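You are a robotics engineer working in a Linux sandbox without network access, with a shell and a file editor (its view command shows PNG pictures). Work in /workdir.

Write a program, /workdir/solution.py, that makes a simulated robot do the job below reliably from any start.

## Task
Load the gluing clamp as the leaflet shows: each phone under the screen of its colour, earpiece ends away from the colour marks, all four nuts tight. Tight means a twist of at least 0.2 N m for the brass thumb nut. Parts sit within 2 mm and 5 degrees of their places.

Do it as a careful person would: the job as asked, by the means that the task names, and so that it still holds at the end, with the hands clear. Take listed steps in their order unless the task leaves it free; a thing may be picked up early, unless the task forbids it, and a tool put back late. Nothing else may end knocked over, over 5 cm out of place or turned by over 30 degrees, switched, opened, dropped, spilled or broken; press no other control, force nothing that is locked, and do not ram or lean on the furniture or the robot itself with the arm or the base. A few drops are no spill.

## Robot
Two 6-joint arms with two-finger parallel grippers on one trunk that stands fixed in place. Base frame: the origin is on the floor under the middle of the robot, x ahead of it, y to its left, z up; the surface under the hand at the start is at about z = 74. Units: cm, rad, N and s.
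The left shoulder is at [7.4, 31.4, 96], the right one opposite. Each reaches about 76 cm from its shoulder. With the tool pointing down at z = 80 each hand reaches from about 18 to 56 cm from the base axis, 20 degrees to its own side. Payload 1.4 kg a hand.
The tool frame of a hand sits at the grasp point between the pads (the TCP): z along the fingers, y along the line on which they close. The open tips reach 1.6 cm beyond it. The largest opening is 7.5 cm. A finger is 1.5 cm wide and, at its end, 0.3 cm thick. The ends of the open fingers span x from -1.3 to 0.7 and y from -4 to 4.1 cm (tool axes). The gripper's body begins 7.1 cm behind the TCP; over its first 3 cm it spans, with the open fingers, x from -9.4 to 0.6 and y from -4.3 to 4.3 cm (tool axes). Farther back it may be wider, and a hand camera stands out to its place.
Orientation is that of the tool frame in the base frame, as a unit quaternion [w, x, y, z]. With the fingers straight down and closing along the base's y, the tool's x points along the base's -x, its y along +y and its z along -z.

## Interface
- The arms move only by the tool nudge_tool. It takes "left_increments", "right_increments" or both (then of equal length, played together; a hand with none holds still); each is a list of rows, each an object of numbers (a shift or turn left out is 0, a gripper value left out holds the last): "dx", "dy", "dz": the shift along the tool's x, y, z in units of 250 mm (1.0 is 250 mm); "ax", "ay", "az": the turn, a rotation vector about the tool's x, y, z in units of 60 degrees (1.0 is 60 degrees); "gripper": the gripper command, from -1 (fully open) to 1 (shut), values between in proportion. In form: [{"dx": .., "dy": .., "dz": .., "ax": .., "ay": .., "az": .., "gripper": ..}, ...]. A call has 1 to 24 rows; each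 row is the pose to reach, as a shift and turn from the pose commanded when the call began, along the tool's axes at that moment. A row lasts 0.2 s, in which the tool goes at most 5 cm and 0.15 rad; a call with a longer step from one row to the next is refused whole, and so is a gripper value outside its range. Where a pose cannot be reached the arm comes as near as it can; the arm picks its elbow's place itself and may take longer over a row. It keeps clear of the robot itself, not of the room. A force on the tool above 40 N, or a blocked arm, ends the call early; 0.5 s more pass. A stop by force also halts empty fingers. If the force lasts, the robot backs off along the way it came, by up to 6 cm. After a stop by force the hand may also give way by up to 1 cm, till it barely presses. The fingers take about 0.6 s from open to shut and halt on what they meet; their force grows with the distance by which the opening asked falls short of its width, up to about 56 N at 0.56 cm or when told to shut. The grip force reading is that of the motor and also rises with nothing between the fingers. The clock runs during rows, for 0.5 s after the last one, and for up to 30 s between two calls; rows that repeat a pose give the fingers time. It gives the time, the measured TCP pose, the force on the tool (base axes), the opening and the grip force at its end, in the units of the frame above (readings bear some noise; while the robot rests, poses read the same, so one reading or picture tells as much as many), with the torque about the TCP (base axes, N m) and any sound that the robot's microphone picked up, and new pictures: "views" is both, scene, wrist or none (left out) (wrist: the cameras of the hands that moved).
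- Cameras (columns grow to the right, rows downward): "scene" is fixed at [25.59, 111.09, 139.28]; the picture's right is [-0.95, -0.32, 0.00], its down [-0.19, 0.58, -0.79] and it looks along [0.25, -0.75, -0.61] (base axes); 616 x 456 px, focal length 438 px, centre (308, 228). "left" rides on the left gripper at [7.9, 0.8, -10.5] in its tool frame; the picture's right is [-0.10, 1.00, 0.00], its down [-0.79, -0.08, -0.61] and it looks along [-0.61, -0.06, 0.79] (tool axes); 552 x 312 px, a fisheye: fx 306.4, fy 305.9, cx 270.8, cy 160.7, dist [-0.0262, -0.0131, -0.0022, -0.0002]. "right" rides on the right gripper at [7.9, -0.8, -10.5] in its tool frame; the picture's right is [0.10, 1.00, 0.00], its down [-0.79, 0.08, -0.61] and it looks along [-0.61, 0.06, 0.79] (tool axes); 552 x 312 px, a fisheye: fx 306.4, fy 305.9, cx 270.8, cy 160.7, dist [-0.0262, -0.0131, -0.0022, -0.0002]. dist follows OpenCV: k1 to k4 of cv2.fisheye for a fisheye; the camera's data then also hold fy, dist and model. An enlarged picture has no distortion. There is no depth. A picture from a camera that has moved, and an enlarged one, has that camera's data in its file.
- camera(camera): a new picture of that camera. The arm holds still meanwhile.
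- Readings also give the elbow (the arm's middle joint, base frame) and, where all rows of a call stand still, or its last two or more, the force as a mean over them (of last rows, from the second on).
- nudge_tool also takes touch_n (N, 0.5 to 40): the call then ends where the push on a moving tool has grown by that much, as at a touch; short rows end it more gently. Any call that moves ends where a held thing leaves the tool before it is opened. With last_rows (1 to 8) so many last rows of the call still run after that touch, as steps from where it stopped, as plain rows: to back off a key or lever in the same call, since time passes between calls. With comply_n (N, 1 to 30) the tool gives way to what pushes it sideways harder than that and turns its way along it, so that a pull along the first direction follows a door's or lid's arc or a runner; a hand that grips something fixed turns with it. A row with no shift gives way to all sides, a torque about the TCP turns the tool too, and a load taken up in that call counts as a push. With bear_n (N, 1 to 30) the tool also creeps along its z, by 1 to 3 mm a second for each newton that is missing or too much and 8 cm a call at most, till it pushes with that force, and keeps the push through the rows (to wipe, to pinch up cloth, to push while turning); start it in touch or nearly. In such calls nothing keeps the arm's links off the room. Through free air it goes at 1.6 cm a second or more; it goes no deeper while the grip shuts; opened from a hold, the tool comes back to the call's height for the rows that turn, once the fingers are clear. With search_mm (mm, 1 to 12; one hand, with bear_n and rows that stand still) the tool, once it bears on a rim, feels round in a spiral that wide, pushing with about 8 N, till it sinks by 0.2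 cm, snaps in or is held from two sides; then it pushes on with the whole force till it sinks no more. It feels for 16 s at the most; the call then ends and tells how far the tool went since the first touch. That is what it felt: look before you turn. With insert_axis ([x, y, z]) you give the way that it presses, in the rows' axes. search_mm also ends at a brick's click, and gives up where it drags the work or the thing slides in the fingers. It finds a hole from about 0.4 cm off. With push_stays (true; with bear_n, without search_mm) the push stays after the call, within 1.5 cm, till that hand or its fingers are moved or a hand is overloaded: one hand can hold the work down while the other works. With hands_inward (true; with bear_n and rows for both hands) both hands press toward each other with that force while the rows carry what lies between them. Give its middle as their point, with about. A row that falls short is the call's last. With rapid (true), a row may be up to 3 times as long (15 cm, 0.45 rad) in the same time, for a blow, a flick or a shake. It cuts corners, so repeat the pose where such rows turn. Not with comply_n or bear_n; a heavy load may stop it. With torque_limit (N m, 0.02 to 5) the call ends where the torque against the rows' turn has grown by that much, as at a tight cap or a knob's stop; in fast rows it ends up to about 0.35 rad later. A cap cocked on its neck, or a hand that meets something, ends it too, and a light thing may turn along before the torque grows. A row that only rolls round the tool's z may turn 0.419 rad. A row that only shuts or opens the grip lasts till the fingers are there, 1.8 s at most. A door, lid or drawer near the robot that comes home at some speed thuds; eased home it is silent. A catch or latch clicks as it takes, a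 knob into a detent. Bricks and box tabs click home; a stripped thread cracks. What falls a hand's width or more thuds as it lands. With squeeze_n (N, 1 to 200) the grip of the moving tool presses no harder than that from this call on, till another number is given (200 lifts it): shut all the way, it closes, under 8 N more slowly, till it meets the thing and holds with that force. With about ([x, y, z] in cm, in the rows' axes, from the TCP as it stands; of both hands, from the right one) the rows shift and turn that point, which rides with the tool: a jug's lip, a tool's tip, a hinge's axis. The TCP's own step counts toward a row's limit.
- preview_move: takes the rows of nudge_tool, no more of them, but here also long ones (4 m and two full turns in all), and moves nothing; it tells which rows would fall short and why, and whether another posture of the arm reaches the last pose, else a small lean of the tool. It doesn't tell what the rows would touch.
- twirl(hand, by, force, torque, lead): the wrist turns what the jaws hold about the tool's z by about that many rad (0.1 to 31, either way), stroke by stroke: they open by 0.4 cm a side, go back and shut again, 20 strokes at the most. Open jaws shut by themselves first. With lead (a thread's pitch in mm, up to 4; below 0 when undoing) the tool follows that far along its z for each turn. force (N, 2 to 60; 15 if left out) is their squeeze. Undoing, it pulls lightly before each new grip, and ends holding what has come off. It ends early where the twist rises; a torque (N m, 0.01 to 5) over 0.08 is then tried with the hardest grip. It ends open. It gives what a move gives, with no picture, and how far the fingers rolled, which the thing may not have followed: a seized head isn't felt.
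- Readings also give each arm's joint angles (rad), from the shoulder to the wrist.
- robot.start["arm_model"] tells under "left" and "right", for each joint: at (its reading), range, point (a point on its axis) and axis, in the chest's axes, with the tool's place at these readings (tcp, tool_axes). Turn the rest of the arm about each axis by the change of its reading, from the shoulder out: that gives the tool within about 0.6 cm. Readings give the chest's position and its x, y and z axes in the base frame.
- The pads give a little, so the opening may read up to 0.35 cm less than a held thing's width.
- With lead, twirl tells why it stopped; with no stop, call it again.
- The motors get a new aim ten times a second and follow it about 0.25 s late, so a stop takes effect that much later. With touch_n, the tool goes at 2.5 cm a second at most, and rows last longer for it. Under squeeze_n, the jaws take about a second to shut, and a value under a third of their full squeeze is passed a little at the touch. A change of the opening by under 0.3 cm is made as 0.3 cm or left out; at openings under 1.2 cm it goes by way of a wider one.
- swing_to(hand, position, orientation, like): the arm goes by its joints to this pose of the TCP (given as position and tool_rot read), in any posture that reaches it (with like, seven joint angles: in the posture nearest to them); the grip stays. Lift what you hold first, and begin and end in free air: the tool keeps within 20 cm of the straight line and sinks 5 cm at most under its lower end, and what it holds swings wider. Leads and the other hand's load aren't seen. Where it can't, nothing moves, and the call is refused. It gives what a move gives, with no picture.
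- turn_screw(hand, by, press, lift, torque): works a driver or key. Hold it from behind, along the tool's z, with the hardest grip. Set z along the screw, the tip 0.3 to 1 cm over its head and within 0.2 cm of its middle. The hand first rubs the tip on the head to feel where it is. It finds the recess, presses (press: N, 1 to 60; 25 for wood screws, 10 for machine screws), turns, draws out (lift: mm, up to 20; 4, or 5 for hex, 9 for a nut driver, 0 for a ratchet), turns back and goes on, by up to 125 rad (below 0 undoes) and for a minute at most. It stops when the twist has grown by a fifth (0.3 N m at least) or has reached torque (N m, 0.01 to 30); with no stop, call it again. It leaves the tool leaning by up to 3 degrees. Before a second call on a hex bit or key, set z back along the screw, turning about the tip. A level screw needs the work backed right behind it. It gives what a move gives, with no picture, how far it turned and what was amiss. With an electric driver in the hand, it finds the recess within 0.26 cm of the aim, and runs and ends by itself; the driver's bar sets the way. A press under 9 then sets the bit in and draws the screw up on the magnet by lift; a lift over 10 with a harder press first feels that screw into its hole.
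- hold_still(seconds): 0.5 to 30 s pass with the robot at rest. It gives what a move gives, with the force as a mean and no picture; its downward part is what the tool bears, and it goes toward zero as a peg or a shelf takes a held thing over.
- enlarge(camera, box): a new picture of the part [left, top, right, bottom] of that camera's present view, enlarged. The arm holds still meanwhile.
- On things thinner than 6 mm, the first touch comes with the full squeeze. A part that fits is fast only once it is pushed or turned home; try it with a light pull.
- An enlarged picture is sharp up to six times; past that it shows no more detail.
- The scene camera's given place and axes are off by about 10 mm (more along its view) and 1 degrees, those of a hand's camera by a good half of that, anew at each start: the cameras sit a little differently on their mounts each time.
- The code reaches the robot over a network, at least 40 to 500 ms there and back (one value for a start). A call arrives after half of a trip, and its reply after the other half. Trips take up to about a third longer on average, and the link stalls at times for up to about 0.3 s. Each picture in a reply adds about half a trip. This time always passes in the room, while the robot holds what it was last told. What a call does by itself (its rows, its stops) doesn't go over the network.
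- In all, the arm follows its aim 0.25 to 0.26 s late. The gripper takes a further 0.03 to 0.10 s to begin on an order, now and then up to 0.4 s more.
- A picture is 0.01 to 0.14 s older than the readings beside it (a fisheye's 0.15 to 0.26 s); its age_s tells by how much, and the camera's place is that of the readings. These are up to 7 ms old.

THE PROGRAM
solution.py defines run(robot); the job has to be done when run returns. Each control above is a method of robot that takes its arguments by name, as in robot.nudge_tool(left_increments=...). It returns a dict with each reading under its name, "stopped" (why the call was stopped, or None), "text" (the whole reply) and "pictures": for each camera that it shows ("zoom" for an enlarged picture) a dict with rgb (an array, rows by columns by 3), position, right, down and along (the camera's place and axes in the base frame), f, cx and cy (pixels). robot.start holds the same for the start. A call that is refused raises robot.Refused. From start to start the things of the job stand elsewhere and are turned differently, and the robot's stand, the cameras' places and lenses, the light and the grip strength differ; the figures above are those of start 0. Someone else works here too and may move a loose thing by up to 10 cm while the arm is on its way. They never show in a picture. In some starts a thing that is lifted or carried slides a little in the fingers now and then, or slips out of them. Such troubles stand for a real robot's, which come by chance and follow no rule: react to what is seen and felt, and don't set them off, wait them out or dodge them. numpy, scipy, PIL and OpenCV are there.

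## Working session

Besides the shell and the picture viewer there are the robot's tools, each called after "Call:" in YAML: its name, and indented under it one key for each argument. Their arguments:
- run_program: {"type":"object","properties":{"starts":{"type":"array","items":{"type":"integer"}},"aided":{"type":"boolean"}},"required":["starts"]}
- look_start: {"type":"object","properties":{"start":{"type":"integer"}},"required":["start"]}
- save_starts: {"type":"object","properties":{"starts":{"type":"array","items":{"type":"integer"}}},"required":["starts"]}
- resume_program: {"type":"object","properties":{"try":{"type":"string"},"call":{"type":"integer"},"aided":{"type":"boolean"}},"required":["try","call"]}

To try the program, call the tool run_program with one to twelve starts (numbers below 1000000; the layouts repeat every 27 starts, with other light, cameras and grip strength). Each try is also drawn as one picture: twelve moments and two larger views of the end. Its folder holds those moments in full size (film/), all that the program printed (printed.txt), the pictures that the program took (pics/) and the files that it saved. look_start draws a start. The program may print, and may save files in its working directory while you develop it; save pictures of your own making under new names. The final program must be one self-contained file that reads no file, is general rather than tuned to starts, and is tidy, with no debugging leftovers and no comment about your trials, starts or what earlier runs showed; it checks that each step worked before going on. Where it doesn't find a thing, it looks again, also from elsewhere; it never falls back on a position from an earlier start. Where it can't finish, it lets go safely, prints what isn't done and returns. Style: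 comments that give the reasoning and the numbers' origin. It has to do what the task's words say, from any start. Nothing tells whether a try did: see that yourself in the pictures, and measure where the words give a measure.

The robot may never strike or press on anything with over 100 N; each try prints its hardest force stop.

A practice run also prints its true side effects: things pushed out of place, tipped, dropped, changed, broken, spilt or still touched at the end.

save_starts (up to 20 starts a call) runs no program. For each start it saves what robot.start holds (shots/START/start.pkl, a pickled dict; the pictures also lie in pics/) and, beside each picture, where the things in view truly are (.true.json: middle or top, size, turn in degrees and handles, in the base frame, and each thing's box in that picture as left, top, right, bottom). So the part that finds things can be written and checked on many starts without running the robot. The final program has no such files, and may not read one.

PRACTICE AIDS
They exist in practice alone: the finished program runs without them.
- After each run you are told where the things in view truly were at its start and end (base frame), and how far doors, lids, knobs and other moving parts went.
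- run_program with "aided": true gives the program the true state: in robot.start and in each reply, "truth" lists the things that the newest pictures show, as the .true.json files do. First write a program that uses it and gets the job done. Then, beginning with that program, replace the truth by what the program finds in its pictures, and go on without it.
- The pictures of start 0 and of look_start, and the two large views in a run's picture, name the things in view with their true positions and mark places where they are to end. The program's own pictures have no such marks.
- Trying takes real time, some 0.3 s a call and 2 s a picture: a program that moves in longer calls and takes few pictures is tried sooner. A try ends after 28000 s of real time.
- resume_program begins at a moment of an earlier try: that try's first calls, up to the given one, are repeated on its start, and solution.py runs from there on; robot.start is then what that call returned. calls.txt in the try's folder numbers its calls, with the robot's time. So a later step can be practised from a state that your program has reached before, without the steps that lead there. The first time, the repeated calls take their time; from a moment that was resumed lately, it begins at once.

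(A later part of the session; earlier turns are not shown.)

```bash
cd /workdir && cat src/60_bench* src/80_nuts*
```

```text
# ---------------------------------------------------------------- the bench

# Spreads of a guess, as `fit` takes them.
LOOSE = (2.0, 2.0, 0.08, 0.1)  # at an unknown height
LYING = (1.0, 0.3, 0.03, 0.1)  # on the mat, or where it was last seen
LEVEL = (0.5, 0.01, 0.002, 0.05)  # flat on a known support


class Thing:
    def __init__(self, shape, T):
        self.shape, self.T = shape, T
        self.seat = None  # its pose in the bed's frame, once it is in place
        self.held = None  # its pose in the tool frame, while a hand has it
        self.followed = False  # whether it has had a look of its own

    def covers(self, points, margin=0.0):
        return (np.abs(apply(inv(self.T), points)[..., :2]) < self.shape.half + margin).all(-1)

    def overlaps(self, other):
        return self.covers(other.T[:3, 3], 0.5) or other.covers(self.T[:3, 3], 0.5)


def like(shape, T, other):
    """Of the poses in which a shape looks the same as at T, the one with the nearest heading to the other."""
    angle = heading(inv(T) @ other)
    return T @ turn(z=angle - wrap(angle, shape.period) if shape.period else angle)


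def from_afar(shape):
    """A shape with the symmetry that this one seems to have: a screen's ends are much alike."""
    return PLATEN if shape.kind == 'screen' else shape


class Bench:
    """Knows where the things are, in one world frame to which both arms are calibrated."""

    # Views over each arm's half of the table, as `Arm.polar` takes them, and others for a second look.
    SWEEP = [(-40, 24, 94, 25, -8), (-40, 39, 93, 20, 0), (0, 38, 92, -15, 0),
             (0, 22, 94, 0, -8), (40, 27, 94, -25, -8), (35, 40, 92, -25, 0)]
    SECOND_SWEEP = [(-55, 34, 95, 0, 0), (-45, 44, 90, 10, 10), (-25, 45, 90, 0, 10), (-20, 30, 92, -40, -5),
                    (-15, 26, 90, 70, 0), (20, 30, 92, 45, -5), (20, 45, 90, 0, 10), (50, 42, 92, 10, 0)]

    def __init__(self, robot):
        self.robot = robot
        self.left, self.right = self.arms = Arm(robot, 'left'), Arm(robot, 'right')
        self.level = 74.0  # the table's height as the task gives it; the calibration refines it
        self.bed, self.things = None, []
        self.stands = []  # where screens have been taken off their stands
        self.random = np.random.default_rng(0)

    def park(self, arm):
        rest = arm.polar(-40, 26, self.level + 21)
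        if norm(arm.T[:3, 3] - rest[:3, 3]) > 5:
            arm.go(*self.route(arm, rest))

    def travel(self, arm, goal, **options):
        """Takes an empty hand to the goal over everything; the other arm makes way first."""
        self.park(self.arms[arm is self.left])
        arm.go(*self.route(arm, goal), **options)

    def route(self, arm, goal):
        """A nut on a stud's tip reaches 8.3 cm over the table, and the fingertips 1.8 below the TCP."""
        ends, z = (arm.T, goal), self.level + 11.5
        if norm((goal - arm.T)[:2, 3]) < 2 and norm(gap(*ends)[3:]) < 0.15:
            return [goal]
        return [arm.within_reach(shift(z=z - T[2, 3]) @ T) for T in ends if T[2, 3] < z - 1] + [goal]

    def tour(self, arm, goals):
        pictures = []
        for goal in goals:
            try:
                self.travel(arm, arm.within_reach(goal), opening=7.5)
                pictures.append(arm.look())
            except Trouble as trouble:
                print('A view is left out:', trouble)
        return pictures

    def circle_round(self, arm, point):
        """Views that turn each joint differently, so that their errors can be told apart."""
        return self.tour(arm, [arm.view(point, distance, arm.bearing(point) + yaw * DEG, tilt * DEG)
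                               for distance, yaw, tilt in ((23, -55, 0), (27, -20, 25), (21, 0, 0), (23, 55, 0))])

    def detect(self, picture, shapes, fallen=False, trust=LYING):
        """The things of these shapes that the picture shows; of two in one place the likelier counts."""
        x, y, _ = picture.ground((270, 110), self.level)
        found, trust = [], LOOSE if fallen else trust
        for shape in shapes:
            for height in self.level + shape.top + np.array((-0.5, 1.3, 3.2) if fallen else (0,)):
                for T in picture.candidates(shape, shift(x, y, height), 28, COUNT.get(shape, 1) + 2):
                    seen = picture.sight(shape, T, 0.6, trust)
                    if seen.colour > 0.6:
                        seen = self.other_ways(picture, shape, seen, trust, leaning=fallen)
                    if seen.merit > 0.76 and seen.share > 0.55 and seen.cover > 0.55 and seen.count > 20:
                        found.append((Thing(shape, seen.T), seen))
        kept = []
        for thing, seen in sorted(found, key=lambda f: -f[1].merit):
            if thing.shape is BED or not any(other.shape is not BED and thing.overlaps(other) for other, _ in kept):
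                kept.append((thing, seen))
        return kept

    @staticmethod
    def other_ways(picture, shape, seen, trust, others=(), leaning=False):
        """The templates tell neither a screen's ends apart, nor how a thing leans."""
        if shape.kind == 'screen' and picture.right_way_round(shape, seen.T, others) < -0.15:
            seen = picture.sight(shape, seen.T @ turn(z=np.pi), 0.4, trust, others)
        tries = [seen]
        if shape is NUT and seen.share < 0.93:
            middle = seen.T[:3, 3] - (0, 0, 0.3)
            tries += [picture.sight(NUT, pose(middle, rot((*axis, 0))), 0.5, (1.0, 0.3, 0.3, 0.05), others)
                      for axis in np.vstack([circle(0.75, 8), [(0, 0)]])]
        elif leaning and seen.share < 0.8:
            tries += [picture.sight(shape, seen.T @ turn(*axis), 0.6, (1.0, 1.0, 0.2, 0.1), others)
                      for axis in circle(0.25, 4)]
        return max(tries, key=lambda s: s.share - 0.05 * slope(s.T))

    def calibrate(self, sightings):
        """Finds the arms' errors under which all views agree on where each landmark lies flat."""
        shapes = list(dict.fromkeys(shape for _, shape, _ in sightings))
        first = {shape: seen.T for _, shape, seen in sorted(sightings, key=lambda s: s[2].merit)}
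        # What the error model leaves over is about 0.1 cm and 0.003 rad.
        floor = np.diag([0.1] * 3 + [0.003] * 3) ** 2
        terms = [(self.arms.index(p.arm), p.q, shapes.index(shape),
                  inv(p.arm.true(p.q)) @ like(from_afar(shape), seen.T, first[shape]),
                  np.linalg.inv(np.linalg.cholesky(4 * seen.spread + floor))) for p, shape, seen in sightings]
        spreads = np.tile([0.04] * 6 + [0.012] * 3 + [0.008] * 3 + [0.25] * 3, 2)

        def misses(x):
            errors, places = x[:30].reshape(2, 15), x[31:].reshape(-1, 3)
            marks = [flat(u, v, x[30] + shape.top, yaw) for shape, (u, v, yaw) in zip(shapes, places)]
            out = np.array([W @ gap(marks[k], self.arms[i].true(q, errors[i]) @ T) for i, q, k, T, W in terms])
            # A landmark that was mistaken or moved must not pull the rest.
            out /= (1 + (out ** 2).sum(1, keepdims=True) / 12) ** 0.4
            return np.r_[out.ravel(), x[:30] / spreads, (x[30] - 74.0) / 0.3]
        start = np.r_[self.left.errors, self.right.errors, self.level,
                      np.ravel([(*first[shape][:2, 3], heading(first[shape])) for shape in shapes])]
        x = least_squares(misses, start, x_scale='jac', max_nfev=30, ftol=1e-4).x
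        self.left.errors, self.right.errors, self.level = x[:15], x[15:30], x[30]
        note('calibrated', x[30], '\n', x[:12] / DEG, x[12:15], '\n', x[15:27] / DEG, x[27:30], '\n', norm(misses(x)[:-31].reshape(-1, 6)))  # dev
        return {shape: flat(u, v, x[30] + shape.top, yaw) for shape, (u, v, yaw) in zip(shapes, x[31:].reshape(-1, 3))}

    def landmarks(self, pictures):
        """Sightings of the things that there is only one of."""
        shapes = [BED, *PHONE.values(), *SCREEN.values()]
        return [(picture, thing.shape, seen) for picture in pictures
                for thing, seen in self.detect(picture.arm.locate(picture), shapes, trust=LOOSE)
                if seen.share > 0.7 and seen.merit > 0.82]

    def survey(self):
        pictures, sightings = [], []
        for arm in (self.right, self.left):
            taken = self.tour(arm, [arm.polar(*view) for view in self.SWEEP])
            arm.settle_in(taken)
            found = self.landmarks(taken)
            if len(found) < 3 or not any(shape is BED for _, shape, _ in sightings + found) and arm is self.left:
                more = self.tour(arm, [arm.polar(*view) for view in self.SECOND_SWEEP])
                taken, found = taken + more, found + self.landmarks(more)
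            # The left arm loads the bed, so it is calibrated there; the right one at the screens.
            near = [seen.T[:3, 3] for _, shape, seen in found if shape.kind == ('bed', 'screen')[arm is self.right]]
            more = self.circle_round(arm, np.median(near, axis=0)) if near else []
            pictures, sightings = pictures + taken + more, sightings + found + self.landmarks(more)
        if not any(shape is BED for _, shape, _ in sightings):
            raise Trouble('the clamp bed was not found')
        self.bed = Thing(BED, self.calibrate(sightings)[BED])
        clues = self.clues(pictures, COUNT)
        self.take_stock(clues)
        for arm in (self.left, self.right):
            if self.missing(COUNT):
                clues += self.clues(self.tour(arm, [arm.polar(*view) for view in self.SECOND_SWEEP]), COUNT)
                self.take_stock(clues)

    def missing(self, shapes):
        """The shapes of which too few are known, and those that they could be taken for."""
        kinds = {shape.kind for shape in shapes if sum(t.shape is shape for t in self.things) < COUNT[shape]}
        return [shape for shape in COUNT if shape.kind in kinds]

    def mistaken(self, picture, thing, seen):
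        """Whether a known part of much the same size explains the picture in this place as well."""
        return any(picture.sight(t.shape, t.T, 0.4, LYING).merit > seen.merit - 0.03 for t in self.things
                   if t.shape.kind != thing.shape.kind and {t.shape, thing.shape}.isdisjoint((BAR, NUT))
                   and t.overlaps(thing))

    def clues(self, pictures, shapes, fallen=False):
        """Sightings of loose things. One that has fallen may lie beside the mat, on another or on the bed."""
        found = []
        for picture in pictures:
            for thing, seen in self.detect(picture.arm.locate(picture), shapes, fallen):
                u, v, _ = apply(inv(self.bed.T), thing.T[:3, 3])
                # Behind the bed stands the leaflet, with drawings of all the parts.
                if (u < 12 or abs(v) > 24) and -0.8 < thing.T[2, 3] - self.level - thing.shape.thick < 7.5:
                    found += [(thing, seen)] * (not self.mistaken(picture, thing, seen))
        return found

    def enter(self, clues):
        """Enters what two sightings agree on, in place of what they contradict; returns what was seen once."""
        groups = {}
        for thing, seen in sorted(clues, key=lambda c: np.trace(c[1].spread[:3, :3]) / (c[1].merit - 0.7) ** 2):
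            same = [t for t in groups if t.shape is thing.shape and norm((t.T - thing.T)[:3, 3]) < 1.3
                    and (t.shape is NUT or abs(wrap(heading(t.T) - heading(thing.T), np.pi)) < 0.3)]
            groups.setdefault((same + [thing])[0], []).append((seen.merit - 0.7) * seen.cover)
        ranked = sorted(groups, key=lambda t: -sum(groups[t]))
        stock = [thing for thing in self.things if thing.seat is not None]

        def fits(thing):
            # A thing may lie on another, but not in it, nor on one of its own kind.
            return sum(t.shape is thing.shape for t in stock) < COUNT[thing.shape] and not any(
                thing.overlaps(t) and (t.shape.kind == thing.shape.kind or abs((t.T - thing.T)[2, 3]) < 0.25)
                for t in stock)
        for thing in [t for t in ranked if len(groups[t]) > 1] + self.things:
            if fits(thing):
                stock.append(thing)
        self.things = stock
        note('stock', *['\n  %s %s %.0f t%.0f n%d v%.2f' % (t.shape.name, t.T[:3, 3], heading(t.T) / DEG, slope(t.T) / DEG, len(groups[t]), sum(groups[t])) + ' -' * (t not in stock) for t in ranked])  # dev
        return [thing for thing in ranked if fits(thing) and not thing.followed]

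    def take_stock(self, clues, fallen=False):
        """Enters the clues; a missing thing that was seen only once gets a look of its own."""
        for _ in range(5):
            leads = self.enter(clues)
            if not leads:
                break
            leads[0].followed = True
            pictures = self.tour(*self.view_of(leads[0].T[:3, 3], 22, self.random.choice((-25, 25))))
            clues += self.clues(pictures, self.missing([leads[0].shape]), fallen)

    def nearer(self, point):
        return min(self.arms, key=lambda arm: norm((point - arm.chain.base)[:2]))

    def view_of(self, point, distance, yaw):
        """The nearer arm, and a view of the point from that many degrees off its bearing."""
        arm = self.nearer(point)
        # Tilting the hand brings the camera nearer to a far point, and tilting it back to a near one.
        tilts = np.arange(0, 0.6, 0.1) * np.sign(norm((point - arm.chain.base)[:2]) - 36)
        views = [arm.view(point, distance, arm.bearing(point) + yaw * DEG, tilt) for tilt in tilts]
        views = [lifted(T, max(0, self.level + 10.5 - T[2, 3])) for T in views]
        return arm, [next(filter(arm.reaches, views), views[-1])]

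    def search(self, shapes, near=None):
        """Looks for missing things: round the place where one was last, else over the whole table."""
        if near is None:
            # Each time from other places, since glare may whiten a thing from one side.
            tours = [(arm, [arm.polar(*view + self.random.uniform(-1, 1, 5) * (8, 2, 2, 20, 5))])
                     for sweep in (self.SECOND_SWEEP, self.SWEEP) for arm in self.arms for view in sweep]
        else:
            tours = [self.view_of(near, *view) for view in ((27, 0), (29, 50), (29, -50), (21, 20))]
        clues = []
        for tour in tours:
            if self.missing(shapes):
                clues += self.clues(self.tour(*tour), self.missing(shapes), True)
                self.take_stock(clues, True)

    def lose(self, thing):
        """Looks for a thing on whatever lies under its last place, and failing that, round about."""
        points = self.obstacles(thing)
        under = points[thing.covers(points) & (points[:, 2] < thing.T[2, 3]), 2]
        thing.T = flat(*thing.T[:2, 3], under.max(initial=self.level + 0.4) + thing.shape.thick, heading(thing.T))
        thing.seat, near, agreed = None, thing.T[:3, 3], 0
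        for yaw, radius in ((-20, 6), (20, 1.0)):
            for picture in self.tour(*self.view_of(thing.T[:3, 3], 21, yaw)):
                before, seen = thing.T, self.spot(picture, thing, radius, LOOSE)
                agreed += bool(seen and norm((thing.T - before)[:3, 3]) < radius
                               and not self.mistaken(picture, thing, seen))
        if agreed < 2:
            self.things = [t for t in self.things if t is not thing]
            self.search([thing.shape], near)

    def look_at(self, thing):
        """Refreshes a thing's place; it may have been moved by up to 10 cm."""
        if not any(self.spot(picture, thing, 13) for picture in self.tour(*self.view_of(thing.T[:3, 3], 21, 0))):
            self.lose(thing)
            raise Trouble(f'the {thing.shape.name} was not where it had been seen')

    def over(self, thing):
        """The bodies that may hide some of a thing."""
        return [(t.shape.solids[0], t.T) for t in self.things if (t.T - thing.T)[2, 3] > 0.1]

    def spot(self, picture, thing, radius, trust=LYING):
        """Looks for a thing within the radius of its last place; takes and returns the nearest good match."""
        shape, others, found = thing.shape, self.over(thing), []
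        rivals = [t for t in self.things if t is not thing and t.shape.kind == shape.kind]
        yaws = heading(thing.T) + np.arange(-3, 4) * 0.6 / norm(shape.half) if radius < 5 and shape.period else None
        guesses = [like(from_afar(shape), T, thing.T)
                   for T in picture.candidates(shape, shift(*thing.T[:3, 3]), radius, 3, others, yaws)]
        for T, reach in [(thing.T, 0.15), (thing.T, 0.5)] + [(T, 0.5) for T in guesses]:
            if any(t.covers(T[:3, 3]) and (t.T - T)[2, 3] > -0.25 for t in rivals):
                continue
            seen = picture.sight(shape, T, reach, trust, others)
            seen = self.other_ways(picture, shape, seen, trust, others, trust is LOOSE)
            note('  spot?', shape.name, seen.share, seen.colour, seen.cover, seen.count, gap(thing.T, seen.T))  # dev
            if seen.share > 0.55 and seen.merit > 0.66 and seen.cover > 0.35 and seen.count > 30:
                found.append(seen)
        seen = max(found, key=lambda s: s.share + s.colour / 2 - 0.01 * norm((s.T - thing.T)[:2, 3]), default=None)
        if seen:
            seen = picture.polish(shape, seen, trust, others)
            shown(picture, shape, seen)  # dev
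            note('  spot', shape.name, seen.share, seen.colour, seen.cover, seen.count, gap(thing.T, like(shape, seen.T, thing.T)))  # dev
            thing.T = like(shape, seen.T, thing.T)
        return seen

    def spot_bed(self, picture):
        """Refreshes the bed's pose, and with it those of the things in place on it."""
        others = [(t.shape.solids[0], t.T) for t in self.things]
        trust = (0.5, 0.3, 0.015, 0.03)
        seen = picture.polish(BED, picture.sight(BED, self.bed.T, 0.5, trust, others), trust, others)
        if seen.share < 0.7:
            tries = picture.candidates(BED, self.bed.T, 12, 2, others, np.arange(-12, 13) * 0.03)
            tries += [self.bed.T @ shift(u, v) for u, v in circle(0.6, 4)]
            seen = max([seen] + [picture.sight(BED, T, 0.5, (1.0, 0.3, 0.015, 0.05), others) for T in tries],
                       key=lambda s: s.share)
        note('  bed', seen.share, seen.count, gap(self.bed.T, seen.T), np.sqrt(np.diag(seen.spread))[:3])  # dev
        shown(picture, BED, seen)  # dev
        if seen.share < 0.5 or seen.count < 50:
            return False
        self.move_bed(seen.T)
        return True

    def move_bed(self, T):
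        self.bed.T = T
        for thing in self.things:
            if thing.seat is not None:
                thing.T = T @ thing.seat

    def obstacles(self, but):
        """Points on everything that a hand could run into."""
        points = [apply(t.T, t.shape.skin) for t in self.things + [self.bed] if t is not but]
        points += [apply(T, STAND) for T in self.stands]
        # The robot itself, with the room that preview_move asks for: the trunk's front edge and the arms' columns.
        points.append(np.c_[np.full(100, 14.5), np.arange(-50, 50), np.full(100, 83.0)])
        points += [arm.chain.base + prism(circle(8), z, z + 2) for arm in self.arms for z in range(84, 104, 4)]
        return np.vstack(points)


# ---------------------------------------------------------------- turning the nuts

NUT_DOWN = PHONE['gold'].thick + SCREEN['gold'].thick + PAD.thick + PLATEN.thick + BAR.thick + NUT.thick
TIGHT = 0.35  # N m: the 0.2 asked, and room for the error of a twist reckoned from the motors
AJAR = 3.9  # the opening between strokes


class Nuts(Hands):
    """The far nuts are out of reach of an upright hand, so a tilted one swings round the stud."""

    def stroke(self, nut, widest):
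        """The hand's tilt, and its headings over the widest clockwise stroke that it can make round the nut."""
        arm, obstacles, ways = self.left, self.obstacles(nut), []
        centre = shift(*apply(self.bed.T, (*nut.seat[:2, 3], NUT_DOWN)))
        yaws = arm.bearing(centre[:3, 3]) + np.arange(12, -13, -1) * 0.125
        for tilt in STEEP_TILTS:
            costs = np.array([self.pose_cost(arm, centre @ nut_pinch(1.0, yaw, tilt), AJAR, obstacles)
                              for yaw in yaws])
            ways += [(costs[i:j].max() + (tilt / 0.45) ** 2 + abs(i + j - 25) / 50 - 4 * np.log(j - i - 1), tilt, yaws[i:j])
                     for i in range(25) for j in range(i + 3, min(i + int(widest / 0.125), 24) + 2)]
        cost, tilt, yaws = min(ways, key=cost_of)
        if cost == np.inf:
            raise Trouble('the hand finds no room to turn a nut')
        note('STROKE', nut.seat[:3, 3], cost, tilt / DEG, (yaws[[0, -1]] - arm.bearing(centre[:3, 3])) / DEG)  # dev
        return tilt, yaws

    def spot_nut(self, nut):
        """Refreshes how far down its stud a nut is."""
        picture = self.left.look(CLOSE_UP)
        self.spot_bed(picture) or self.spot_bed(self.left.look())
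        stud = np.sign(nut.seat[:2, 3]) * (STUD_U, STUD_V)
        seen = max((picture.sight(NUT, self.bed.T @ shift(*stud, nut.seat[2, 3] + w), 0.2, (0.1, 0.2, 0.01, 0.01))
                    for w in (0, -0.3, 0.3)), key=lambda s: s.share)
        shown(picture, NUT, seen)  # dev
        note('NUT', seen.share, seen.count, (inv(self.bed.T) @ seen.T)[:3, 3] - (*stud, 0))  # dev
        if seen.share < 0.4:
            raise Trouble('a nut is not made out on its stud')
        nut.T, nut.seat = seen.T, inv(self.bed.T) @ seen.T

    def wind(self, nut, widest, squeeze, enough):
        """Turns a nut on till enough(twist) says so; the squeeze lets the fingers slip before harm is done.

        Returns the number of strokes.
        """
        arm, (tilt, yaws) = self.left, self.stroke(nut, widest)

        def grasp(yaw, depth=1.0):
            return shift(*nut.T[:3, 3]) @ nut_pinch(depth, yaw, tilt)

        def swing(yaws, depth=1.0):
            aims, _ = arm.lead([arm.solve(grasp(yaw, depth)) for yaw in yaws])
            arm.play(aims + aims[-1:] * 3)
            note('arc', gap(grasp(yaws[-1], depth), arm.T) * [1, 1, 1, 57, 57, 57], arm.reply['left_ft_force'], arm.reply['left_moment'], arm.opening)  # dev
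            return arm.reply['left_moment'][2]
        self.travel(arm, arm.within_reach(lifted(grasp(yaws[0]), 3)), opening=AJAR)
        self.spot_nut(nut)
        arm.go(grasp(yaws[0]), speed=1.0)
        self.spot_nut(nut)
        # A stroke with open fingers shows what the joints' own friction adds to the reading.
        idle = swing(yaws)
        for count in range(1, 60):
            swing(yaws[::-1])
            self.spot_nut(nut)
            arm.relax()
            arm.grip(0, squeeze)
            if not self.holds(arm, NUT):
                raise Trouble('the fingers missed a nut')
            # Aimed a little low, the hand sets the threads into each other and follows them.
            twist = swing(yaws, 1.12) - idle
            note('TWIST', count, squeeze, twist, arm.reply['left_grip_force'])  # dev
            arm.relax()
            arm.grip(AJAR)
            if enough(twist):
                self.withdraw(arm)
                return count
        raise Trouble('a nut does not get tight')

    def tighten(self):
        nuts = sorted((t for t in self.things if t.shape is NUT), key=lambda t: -t.seat[0, 3])
        for nut in nuts:
            self.wind(nut, 3.0, 10, lambda twist: twist > 0.15 or nut.seat[2, 3] < NUT_DOWN + 0.15)
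            ckpt(self, 'run down')  # dev
```

```bash
cd /workdir && cat src/70_hands*
```

```text
# ---------------------------------------------------------------- moving the parts

TIP = np.array([0.15, 0, 1.8])  # the point between the fingers that meets a table first, in the tool frame
SQUEEZE = {'phone': 20, 'screen': 12, 'pad': 6, 'platen': 20, 'bar': 50, 'nut': 20}
CLOSE_UP = (115, 0, 427, 312)  # the square of the fisheye's picture round the fingers
TILTS = np.array([0, 8, 16, 23, 29, 34, 39]) * DEG  # beyond these the camera sees a flat part almost edge on
STEEP_TILTS = np.r_[TILTS, 43 * DEG, 47 * DEG]  # at 53 degrees it would be as low as the fingertips


def cost_of(way):
    return way[0]


def pinch(depth, along, yaw, tilt):
    """The tool's pose in a part's frame, with the tips that far under its top face and ahead of its middle."""
    return shift(z=-depth) @ turn(z=yaw) @ shift(along) @ tool_axes(0, tilt) @ shift(*-TIP)


def nut_pinch(depth, yaw, tilt):
    """The pads reach 1.3 cm ahead of the tips when upright, and less the more they tilt.

    Tilted back, as for a nut that has tipped over, the hand swings about the middle of the nut's rim.
    """
    ahead = max(tilt, 0)
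    return flat(0, 0, -0.45, yaw) @ turn(y=ahead - tilt) @ pinch(depth - 0.45, -0.55 + 0.6 * ahead, 0, ahead)


@lru_cache
def pinches(shape):
    """Ways to hold a part across its width, each with a cost, cheapest first."""
    if shape is NUT:
        ways = [((tilt / 0.7) ** 2, nut_pinch(1.1, yaw, tilt))
                for tilt in np.r_[STEEP_TILTS, np.arange(-60, 0, 10) * DEG] for yaw in np.arange(0, 360, 15) * DEG]
    elif shape is BAR:
        # Tilted, and held toward its far end, a bar shows the hole in that end between the fingers.
        ways = [(((tilt - 0.28) / 0.15) ** 2 + ((along - 3) / 2) ** 2, pinch(0.9, along, yaw, tilt))
                for tilt in TILTS[2:5] for along in range(1, 5) for yaw in (0, np.pi)]
    else:
        # A hold a little short of the middle lets the camera see both ends.
        ways = [((tilt / 0.5) ** 2 + ((along + 1.3 - tilt) / 2.4) ** 2, pinch(shape.thick, along, yaw, tilt))
                for tilt in TILTS for along in np.arange(-4.3, 1.8, 0.5) for yaw in (0, np.pi)]
    return sorted(ways, key=cost_of)


@lru_cache
def shoves(shape):
    """Ways to push a part over the mat: the fingertips' way, and the part's pose after each cm, in its frame.

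    The part slides along the force, and turns by the force's moment over the square of its friction's
    mean lever. Within 0.4 rad of a side's normal the fingers do not slip.
    """
    (a, b), ways = shape.half, []
    spots = [((a, 1), (1, 0)), ((a, 0), (1, 0)), ((a - 1.2, b), (0, 1)), ((a - 3, b), (0, 1)), ((0, b), (0, 1))]
    for point, normal in {(tuple(np.multiply(p, s)), tuple(np.multiply(n, s))) for p, n in spots for s in CORNERS}:
        point, normal = np.r_[point, 0], np.r_[normal, 0]
        for aside in (-0.4, 0, 0.4):
            force = -rot((0, 0, aside)) @ normal
            spin = np.cross(point, force) / (0.65 * norm(shape.half)) ** 2
            step = flat(*np.r_[force, spin[2]] / norm(force + np.cross(spin, point)))
            poses = [np.linalg.matrix_power(step, n) for n in (0, *range(11))]
            ways.append(([point + 1.6 * normal] + [apply(T, point + 0.25 * normal) for T in poses[1:]], poses))
    return ways


def span(shape):
    """The opening to go round a part: little for the wide ones, for there is little room beside the studs."""
    return 2 * shape.half[1] + {NUT: 2.4, BAR: 1.6}.get(shape, 0.9)


class Hands(Bench):
    """Picks parts up and lays them down."""

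    def __init__(self, robot):
        super().__init__(robot)
        self.load = None  # the arm, the thing in its hand and where that lay
        self.failures = 0
        self.drawn = 0.0  # how far the bed has been pulled

    def room(self, T, opening, obstacles):
        """The least distance of the hand from the obstacles, but for those that the fingertips may stand on."""
        near = obstacles[norm(obstacles[:, :2] - T[:2, 3]) < 20]
        points, above = apply(inv(T), near), near[:, 2] > apply(T, TIP)[2] + 0.3
        return min(*[body.clearance(points[above]).min(initial=9) for body in finger_bodies(opening)],
                   CAMERA_BODY.clearance(points).min(initial=9),
                   apply(T, CAMERA_BODY.vertices)[:, 2].min() - self.level - 0.4)

    def pose_cost(self, arm, T, opening, obstacles):
        """How awkward a tool pose is; infinite where it is out of reach or runs into something."""
        slack = arm.slack(arm.solve(lifted(T, 1)))
        room = min(self.room(T, opening, obstacles), arm.headroom(T)) if slack > 0 else -1
        return np.inf if room < -0.15 else 3 * ramp(room, 0.7, -0.15) ** 2 + 1.5 * ramp(slack, 0.3, 0) ** 2

    def endings(self, arm, shape, goal, hold):
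        """Poses that serve as well as the goal, each with a cost."""
        if shape is NUT:
            # Let go on the mat with a lean of up to 0.5 rad, a nut falls upright; the hand then tilts back less.
            hand = hold @ turn(y=np.pi)
            lean = max(0, -np.arcsin(hand[2, 0]) - 0.55)
            upright = flat(*goal[:3, 3], arm.bearing(goal[:3, 3]))
            return [(abs(by) / 2 + lean, upright @ turn(z=by) @ turn(y=-lean) @ turn(z=-heading(hand)))
                    for by in (0, -0.7, 0.7, -1.4, 1.4) if not lean or goal[2, 3] < self.level + 5]
        # A bar's holes take the studs' tips even when it is rolled, which gains 0.45 cm of reach a degree.
        rolls = np.arange(-10, 11) * DEG if shape is BAR else [0]
        mouth = shift(z=-0.75)
        return [((roll / 0.06) ** 2, goal @ turn(z=yaw) @ mouth @ turn(x=roll) @ inv(mouth))
                for yaw in np.arange(0, 2 * np.pi, shape.period) for roll in sorted(rolls, key=abs)]

    def best_hold(self, arm, thing, start, goal):
        """The cheapest (cost, hold, end pose) to take a thing from one pose to another, or None."""
        obstacles, opening, best = self.obstacles(thing), span(thing.shape), (np.inf,)
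        ground = apply(start, thing.shape.solids[0].vertices)[:, 2].min() - 0.5 * (thing.shape is NUT)
        tips = [TIP + (x, y, 0) for x in (0, -1.1) for y in (-opening / 2, opening / 2)]
        for cost, hold in pinches(thing.shape):
            if cost > best[0]:
                break
            if apply(start @ hold, tips)[:, 2].min() < max(ground, self.level - 0.1) - 0.3:
                continue
            # After failures, chance has a say, so that the same one is not met for ever.
            cost += self.pose_cost(arm, start @ hold, opening, obstacles) + 0.3 * self.failures * self.random.random()
            for extra, T in self.endings(arm, thing.shape, goal, hold):
                total = cost + extra + self.pose_cost(arm, T @ hold, opening, obstacles) if cost + extra < best[0] else np.inf
                if total < best[0]:
                    best = total, hold, T
        return best if best[0] < np.inf else None

    def approach(self, arm, thing, hold):
        """Looks at a thing from over the hold. False where it lies too differently for the plan."""
        planned, back = thing.T, min(1, thing.shape.half[0] / 6)
        self.travel(arm, arm.within_reach(lifted(planned @ hold @ shift(back, 0, -1.5), 3)), opening=span(thing.shape))
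        picture = arm.look()
        if not self.spot(picture, thing, 13):
            self.lose(thing)
            raise Trouble(f'the {thing.shape.name} was not where it had been seen')
        d = gap(planned, thing.T)
        return norm(d[:3]) < 1.2 and norm(d[3:]) < (0.25 if thing.shape is NUT else 0.12)

    def pick(self, arm, thing, hold):
        shape, back = thing.shape, inv(hold)

        def look():
            before = thing.T
            if not self.spot(arm.look(CLOSE_UP), thing, 1.5) or abs(gap(before, thing.T)[5]) > 0.2:
                raise Trouble(f'the {shape.name} does not lie between the fingers as planned')
            return (arm.T @ back - thing.T)[2, 3]
        arm.line_up(back, thing.T, shape.thick + 1.0, 0.4)
        look()
        arm.line_up(back, thing.T, shape.thick + 1.0, 0.12)
        # Beside a stand or a nut, the mat does not stop the tips at the right depth.
        aloft = apply(thing.T @ hold, TIP)[2] > self.level + 0.65
        arm.lower((arm.T @ back - thing.T)[2, 3] - 0.2 * aloft)
        height = look()
        for _ in range(3):
            if height > 0.3 * shape.thick:
                arm.lower_further(height)
                height = look()
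        note('before grip', slope(hold) / DEG, gap(thing.T @ hold, arm.T))  # dev
        if height > 0.65 * shape.thick:
            raise Trouble(f'the fingers did not get down beside the {shape.name}')
        arm.relax()
        arm.grip(0, SQUEEZE[shape.kind])
        note('gripped', arm.opening, arm.reply[arm.side + '_grip_force'], gap(thing.T @ hold, arm.T))  # dev
        if not self.holds(arm, shape):
            raise Trouble(f'the fingers missed the {shape.name}')
        self.load, thing.held = (arm, thing, thing.T), inv(arm.T) @ thing.T
        thing.held[1, 3] = 0
        self.withdraw(arm, 2.5)
        self.spot_held(arm, arm.look(CLOSE_UP), thing, 0.3)

    @staticmethod
    def holds(arm, shape):
        """The opening reads up to 0.35 cm less than a held thing's width, and foam gives more."""
        return -(0.9 if shape is PAD else 0.45) < arm.opening - 2 * shape.half[1] < 0.2

    def spot_held(self, arm, picture, thing, reach=0.1):
        """Refreshes the pose in the hand: a part may slide along the fingers or tip between them."""
        if not self.holds(arm, thing.shape):
            raise Trouble(f'the {thing.shape.name} has left the fingers')
        shape = make_pad(arm.opening + 0.03) if thing.shape is PAD else thing.shape
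        thing.T, trust = arm.T @ thing.held, (0.3, 0.3, 0.05, 0.03)
        seen = picture.sight(shape, thing.T, reach, trust)
        # A bar's long edges fit wherever it has slid to.
        if seen.share < 0.75 or shape is BAR:
            pivot = shift(apply(inv(thing.held), TIP)[0])
            guesses = [thing.T @ pivot @ turn(y=tip) @ inv(pivot) @ shift(u, 0, w)
                       for u in (-1.2, -0.6, -0.25, 0, 0.25, 0.6, 1.2)
                       for w, tip in ((0, 0), (-0.4, 0), (0, -0.25), (0, -0.1), (0, 0.1), (0, 0.25))[:1 if seen.share > 0.75 else 6]]
            other = max((picture.sight(shape, T, 0.3, trust) for T in guesses), key=lambda s: s.share)
            seen = other if other.share > seen.share + 0.05 else seen
        note('  held', seen.share, seen.colour, seen.count, gap(thing.T, seen.T), np.sqrt(np.diag(seen.spread))[:3])  # dev
        shown(picture, thing.shape, seen)  # dev
        if seen.share < 0.5:
            raise Trouble(f'the {shape.name} is not made out in the fingers')
        thing.T, thing.held = seen.T, inv(arm.T) @ seen.T

    def carry(self, arm, thing, goal):
        """As low as clears everything, and by a lane before the bed, so that a slip does no harm."""
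        held = thing.held
        start, obstacles = arm.T @ held, self.obstacles(thing)
        (_, a, _), (_, b, _) = (apply(inv(self.bed.T), T[:3, 3]) for T in (start, goal))
        lane = []
        if thing.shape not in (BAR, NUT) and abs(b) < 16 < abs(a):
            lane = [apply(self.bed.T, (u, v, 0))[:2] for u, v in ((-14, np.sign(a) * 21), (-14, b / 2), (-5, 0.7 * b))]
        for z in max(start[2, 3], goal[2, 3] + 2.3) + np.array([0, 1.5, 3, 4.5, 6, 7.5]):
            stops = [lifted(start, z - start[2, 3])] + [pose((*p, z), goal[:3, :3]) for p in lane + [goal[:2, 3]]]
            stops = [arm.within_reach(T @ inv(held)) for T in stops + [lifted(goal, 2.3)]]
            way = [arm.true(q) for q in arm.rows_through(stops, 1.5)]
            if all(self.room(T, round(arm.opening, 1), obstacles) > 0.1
                   and thing.shape.solids[0].clearance(apply(inv(T @ held), obstacles)).min() > 0.9 for T in way):
                break
        note('carry at', z)  # dev
        try:
            arm.go(*stops)
        finally:
            thing.T = arm.T @ held

    def release(self, arm, thing):
        arm.grip(span(thing.shape))
        self.load = None

    @staticmethod
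    def withdraw(arm, height=4):
        arm.go(arm.within_reach(lifted(arm.T, height)), speed=1.5)

    def set_down(self, arm, thing, goal):
        """Lays the held thing down where a few millimetres do not matter."""
        self.carry(arm, thing, goal)
        self.spot_held(arm, arm.look(CLOSE_UP), thing)
        arm.line_up(thing.held, goal, 1.0, 0.2)
        arm.lower((arm.T @ thing.held - goal)[2, 3] + 0.15)
        arm.relax()
        thing.T = arm.T @ thing.held
        self.release(arm, thing)
        self.spot(arm.look(CLOSE_UP), thing, 1.5)
        note('set down', gap(goal, thing.T) * [1, 1, 1, 57, 57, 57])  # dev
        self.withdraw(arm)

    def miss(self, arm, thing, end):
        """How far the held thing is from a pose in the bed's frame; both are measured in one picture."""
        picture = arm.look(CLOSE_UP)
        self.spot_held(arm, picture, thing)
        if not (self.spot_bed(picture) or self.spot_bed(arm.look())):
            raise Trouble('the bed is not made out')
        miss = gap(end, inv(self.bed.T) @ thing.T)
        note('miss', miss * [1, 1, 1, 57, 57, 57])  # dev
        return miss

    def hover(self, arm, thing, end, miss):
        """Lines the held thing up over its place; returns its height over it."""
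        for _ in range(3):
            if not arm.line_up(thing.held, self.bed.T @ end, 1.0, 0.05):
                break
            miss = self.miss(arm, thing, end)
        return miss[2]

    def lay(self, arm, thing, end):
        """Lands a flat part, anew till it is within the play of its nest."""
        miss = self.miss(arm, thing, end)
        if thing.shape.kind == 'screen':
            # Tips that stand out under a screen meet the phone's rim first; it drops the rest.
            end = lifted(end, max(0, -apply(inv(thing.held), TIP)[2] - thing.shape.thick))
        for attempt in range(7):
            arm.lower(self.hover(arm, thing, end, miss))
            miss = self.miss(arm, thing, end)
            if miss[2] > 0.1 and norm(miss[:2]) < 0.2:
                arm.lower_further(0.4)
                miss = self.miss(arm, thing, end)
            arm.relax()
            if miss[2] < 0.3 and norm(miss[:2]) < 0.08 + 0.012 * attempt and abs(miss[5]) < 0.02:
                return
        raise Trouble(f'the {thing.shape.name} does not land in its place')

    def work_down(self, arm, thing, end, height, depth):
        """Lowers a bar or a nut to that depth under the studs' tips, with a wiggle wherever it hangs."""
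        idle = 0
        while idle < 2:
            before, step = arm.T, min(max(height, 0) + 0.9, height + depth)
            arm.lower(step)
            if (before - arm.T)[2, 3] < step - 0.3 or idle:
                arm.wiggle(0.6 + 0.3 * idle)
            miss = self.miss(arm, thing, end)
            # One end of a bar may hang while the other goes down; 0.01 rad of its slope is noise.
            last, height = height, miss[2] + (thing.shape is BAR) * STUD_V * max(0, abs(miss[3]) - 0.01)
            if norm(miss[:2]) > 0.9:
                break
            if height < 0.3 - depth:
                return height
            idle = idle + 1 if height > min(last, 0) - 0.3 else 0
        self.withdraw(arm, 1 - miss[2])

    def thread(self, arm, thing, end, seat):
        """Brings a bar or a nut from the studs' tips at `end` down to its seat."""
        depth = (end - seat)[2, 3]
        # The distance from the camera is the least sure, so the studs are felt for to either side of it.
        for offset in (0, 0.35, -0.35, 0, 0.7, -0.7):
            ahead = unit((inv(self.bed.T) @ arm.T)[:3, 0] * (-1, -1, 0))
            aim = shift(*offset * ahead) @ end
            height = self.hover(arm, thing, aim, self.miss(arm, thing, aim))
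            height = self.work_down(arm, thing, end, height, min(depth, 1.7))
            if height is not None and thing.shape is BAR:
                self.draw_near(arm, thing)
                height = self.work_down(arm, thing, end, self.miss(arm, thing, end)[2], depth - 0.15)
            if height is not None:
                return arm.relax()
        raise Trouble(f'the {thing.shape.name} does not go onto its studs')

    def draw_near(self, arm, bar):
        """With a bar on its studs as a handle, pulls the bed nearer if the next bar's place is out of reach.

        A hand that is upright across the bar reaches 51 cm. The bed may end 5 cm from where it stood.
        """
        beyond = STUD_U - apply(inv(self.bed.T), arm.chain.base)[0] - 51
        length = min(beyond, 3.8 - self.drawn)
        if length > 1 and not any(t.shape is BAR and t.seat is not None for t in self.things):
            before = arm.T
            try:
                arm.drag(-length * unit(self.bed.T[:3, 0] * (1, 1, 0)))
            finally:
                way = (arm.T - before)[:3, 3] * (1, 1, 0)
                self.drawn += norm(way)
                self.move_bed(shift(*way) @ self.bed.T)

    def put(self, arm, thing, end, seat):
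        """Lands the held thing at `end`, from where it goes to its seat; both are in the bed's frame."""
        self.carry(arm, thing, self.bed.T @ end)
        if thing.shape in (BAR, NUT):
            self.thread(arm, thing, end, seat)
        else:
            self.lay(arm, thing, end)
        self.release(arm, thing)
        thing.T = self.bed.T @ like(thing.shape, seat, end)
        self.check(arm.look(CLOSE_UP), thing, seat)
        self.withdraw(arm)

    def check(self, picture, thing, seat):
        """Enters a thing as in place or not, as the picture shows it."""
        shape, thing.seat = thing.shape, None
        seen = self.spot(picture, thing, 1.5)
        if not (seen and self.spot_bed(picture)):
            return False
        place = like(shape, inv(self.bed.T) @ thing.T, seat)
        if shape in (BAR, NUT):
            # The studs hold it in place, if only it is down on them.
            side, height, angle = 0.5, 0.35, 0.06 if shape is BAR else 0.15
        else:
            # A nest or a phone's lips leave 0.05 cm of play; the rest may use 0.15 of the 0.2 allowed.
            side, height, angle = 0.15 if shape in (PAD, PLATEN) else 0.11, 0.13, 0.035
            # Seen at a slant, height and distance trade off; a thing that lies flat settles that.
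            guess = self.bed.T @ flat(*place[:2, 3], seat[2, 3], heading(place))
            level = picture.sight(shape, guess, 0.3, LEVEL, self.over(thing))
            note('  free', seen.share, level.share, gap(seat, place) * [1, 1, 1, 57, 57, 57])  # dev
            if level.share > seen.share - 0.06:
                place = inv(self.bed.T) @ level.T
        miss = gap(seat, place)
        note('CHECK', shape.name, miss * [1, 1, 1, 57, 57, 57])  # dev
        if norm(miss[:2]) < side and miss[2] < height and norm(miss[3:]) < angle:
            thing.seat = place
        return thing.seat is not None

    def push(self, arm, thing, way, end):
        """Pushes a thing to `end` with the shut fingertips; the way and the end are in its frame."""
        planned = thing.T
        self.travel(arm, arm.within_reach(lifted(planned @ pose(UP, way[0][:3, :3]), 3.5)), opening=7.5)
        # From here the thing's height is known in this posture's own errors.
        self.spot(arm.look(), thing, 1.5)
        start = flat(*thing.T[:3, 3], heading(thing.T))
        arm.grip(0, SQUEEZE['pad'])
        arm.go(arm.within_reach(lifted(start @ way[0], 3)))
        arm.line_up(inv(way[0]), start, 1.3, 0.2)
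        arm.lower((arm.T - start @ way[0])[2, 3] - 0.15)
        note('pressing', arm.reply[arm.side + '_ft_force'], gap(start @ way[0], arm.T))  # dev
        thing.T = start @ end
        aims, _ = arm.lead([arm.solve(start @ T) for T in way[1:]])
        arm.play(np.repeat(aims + aims[-1:], 2, axis=0))
        note('dragged', arm.reply[arm.side + '_ft_force'], gap(start @ way[-1], arm.T))  # dev
        arm.go(start @ way[-2], lifted(start @ way[-2], 3), speed=1.5)
        note('predicted', gap(start, thing.T) * [1, 1, 1, 57, 57, 57])  # dev
```

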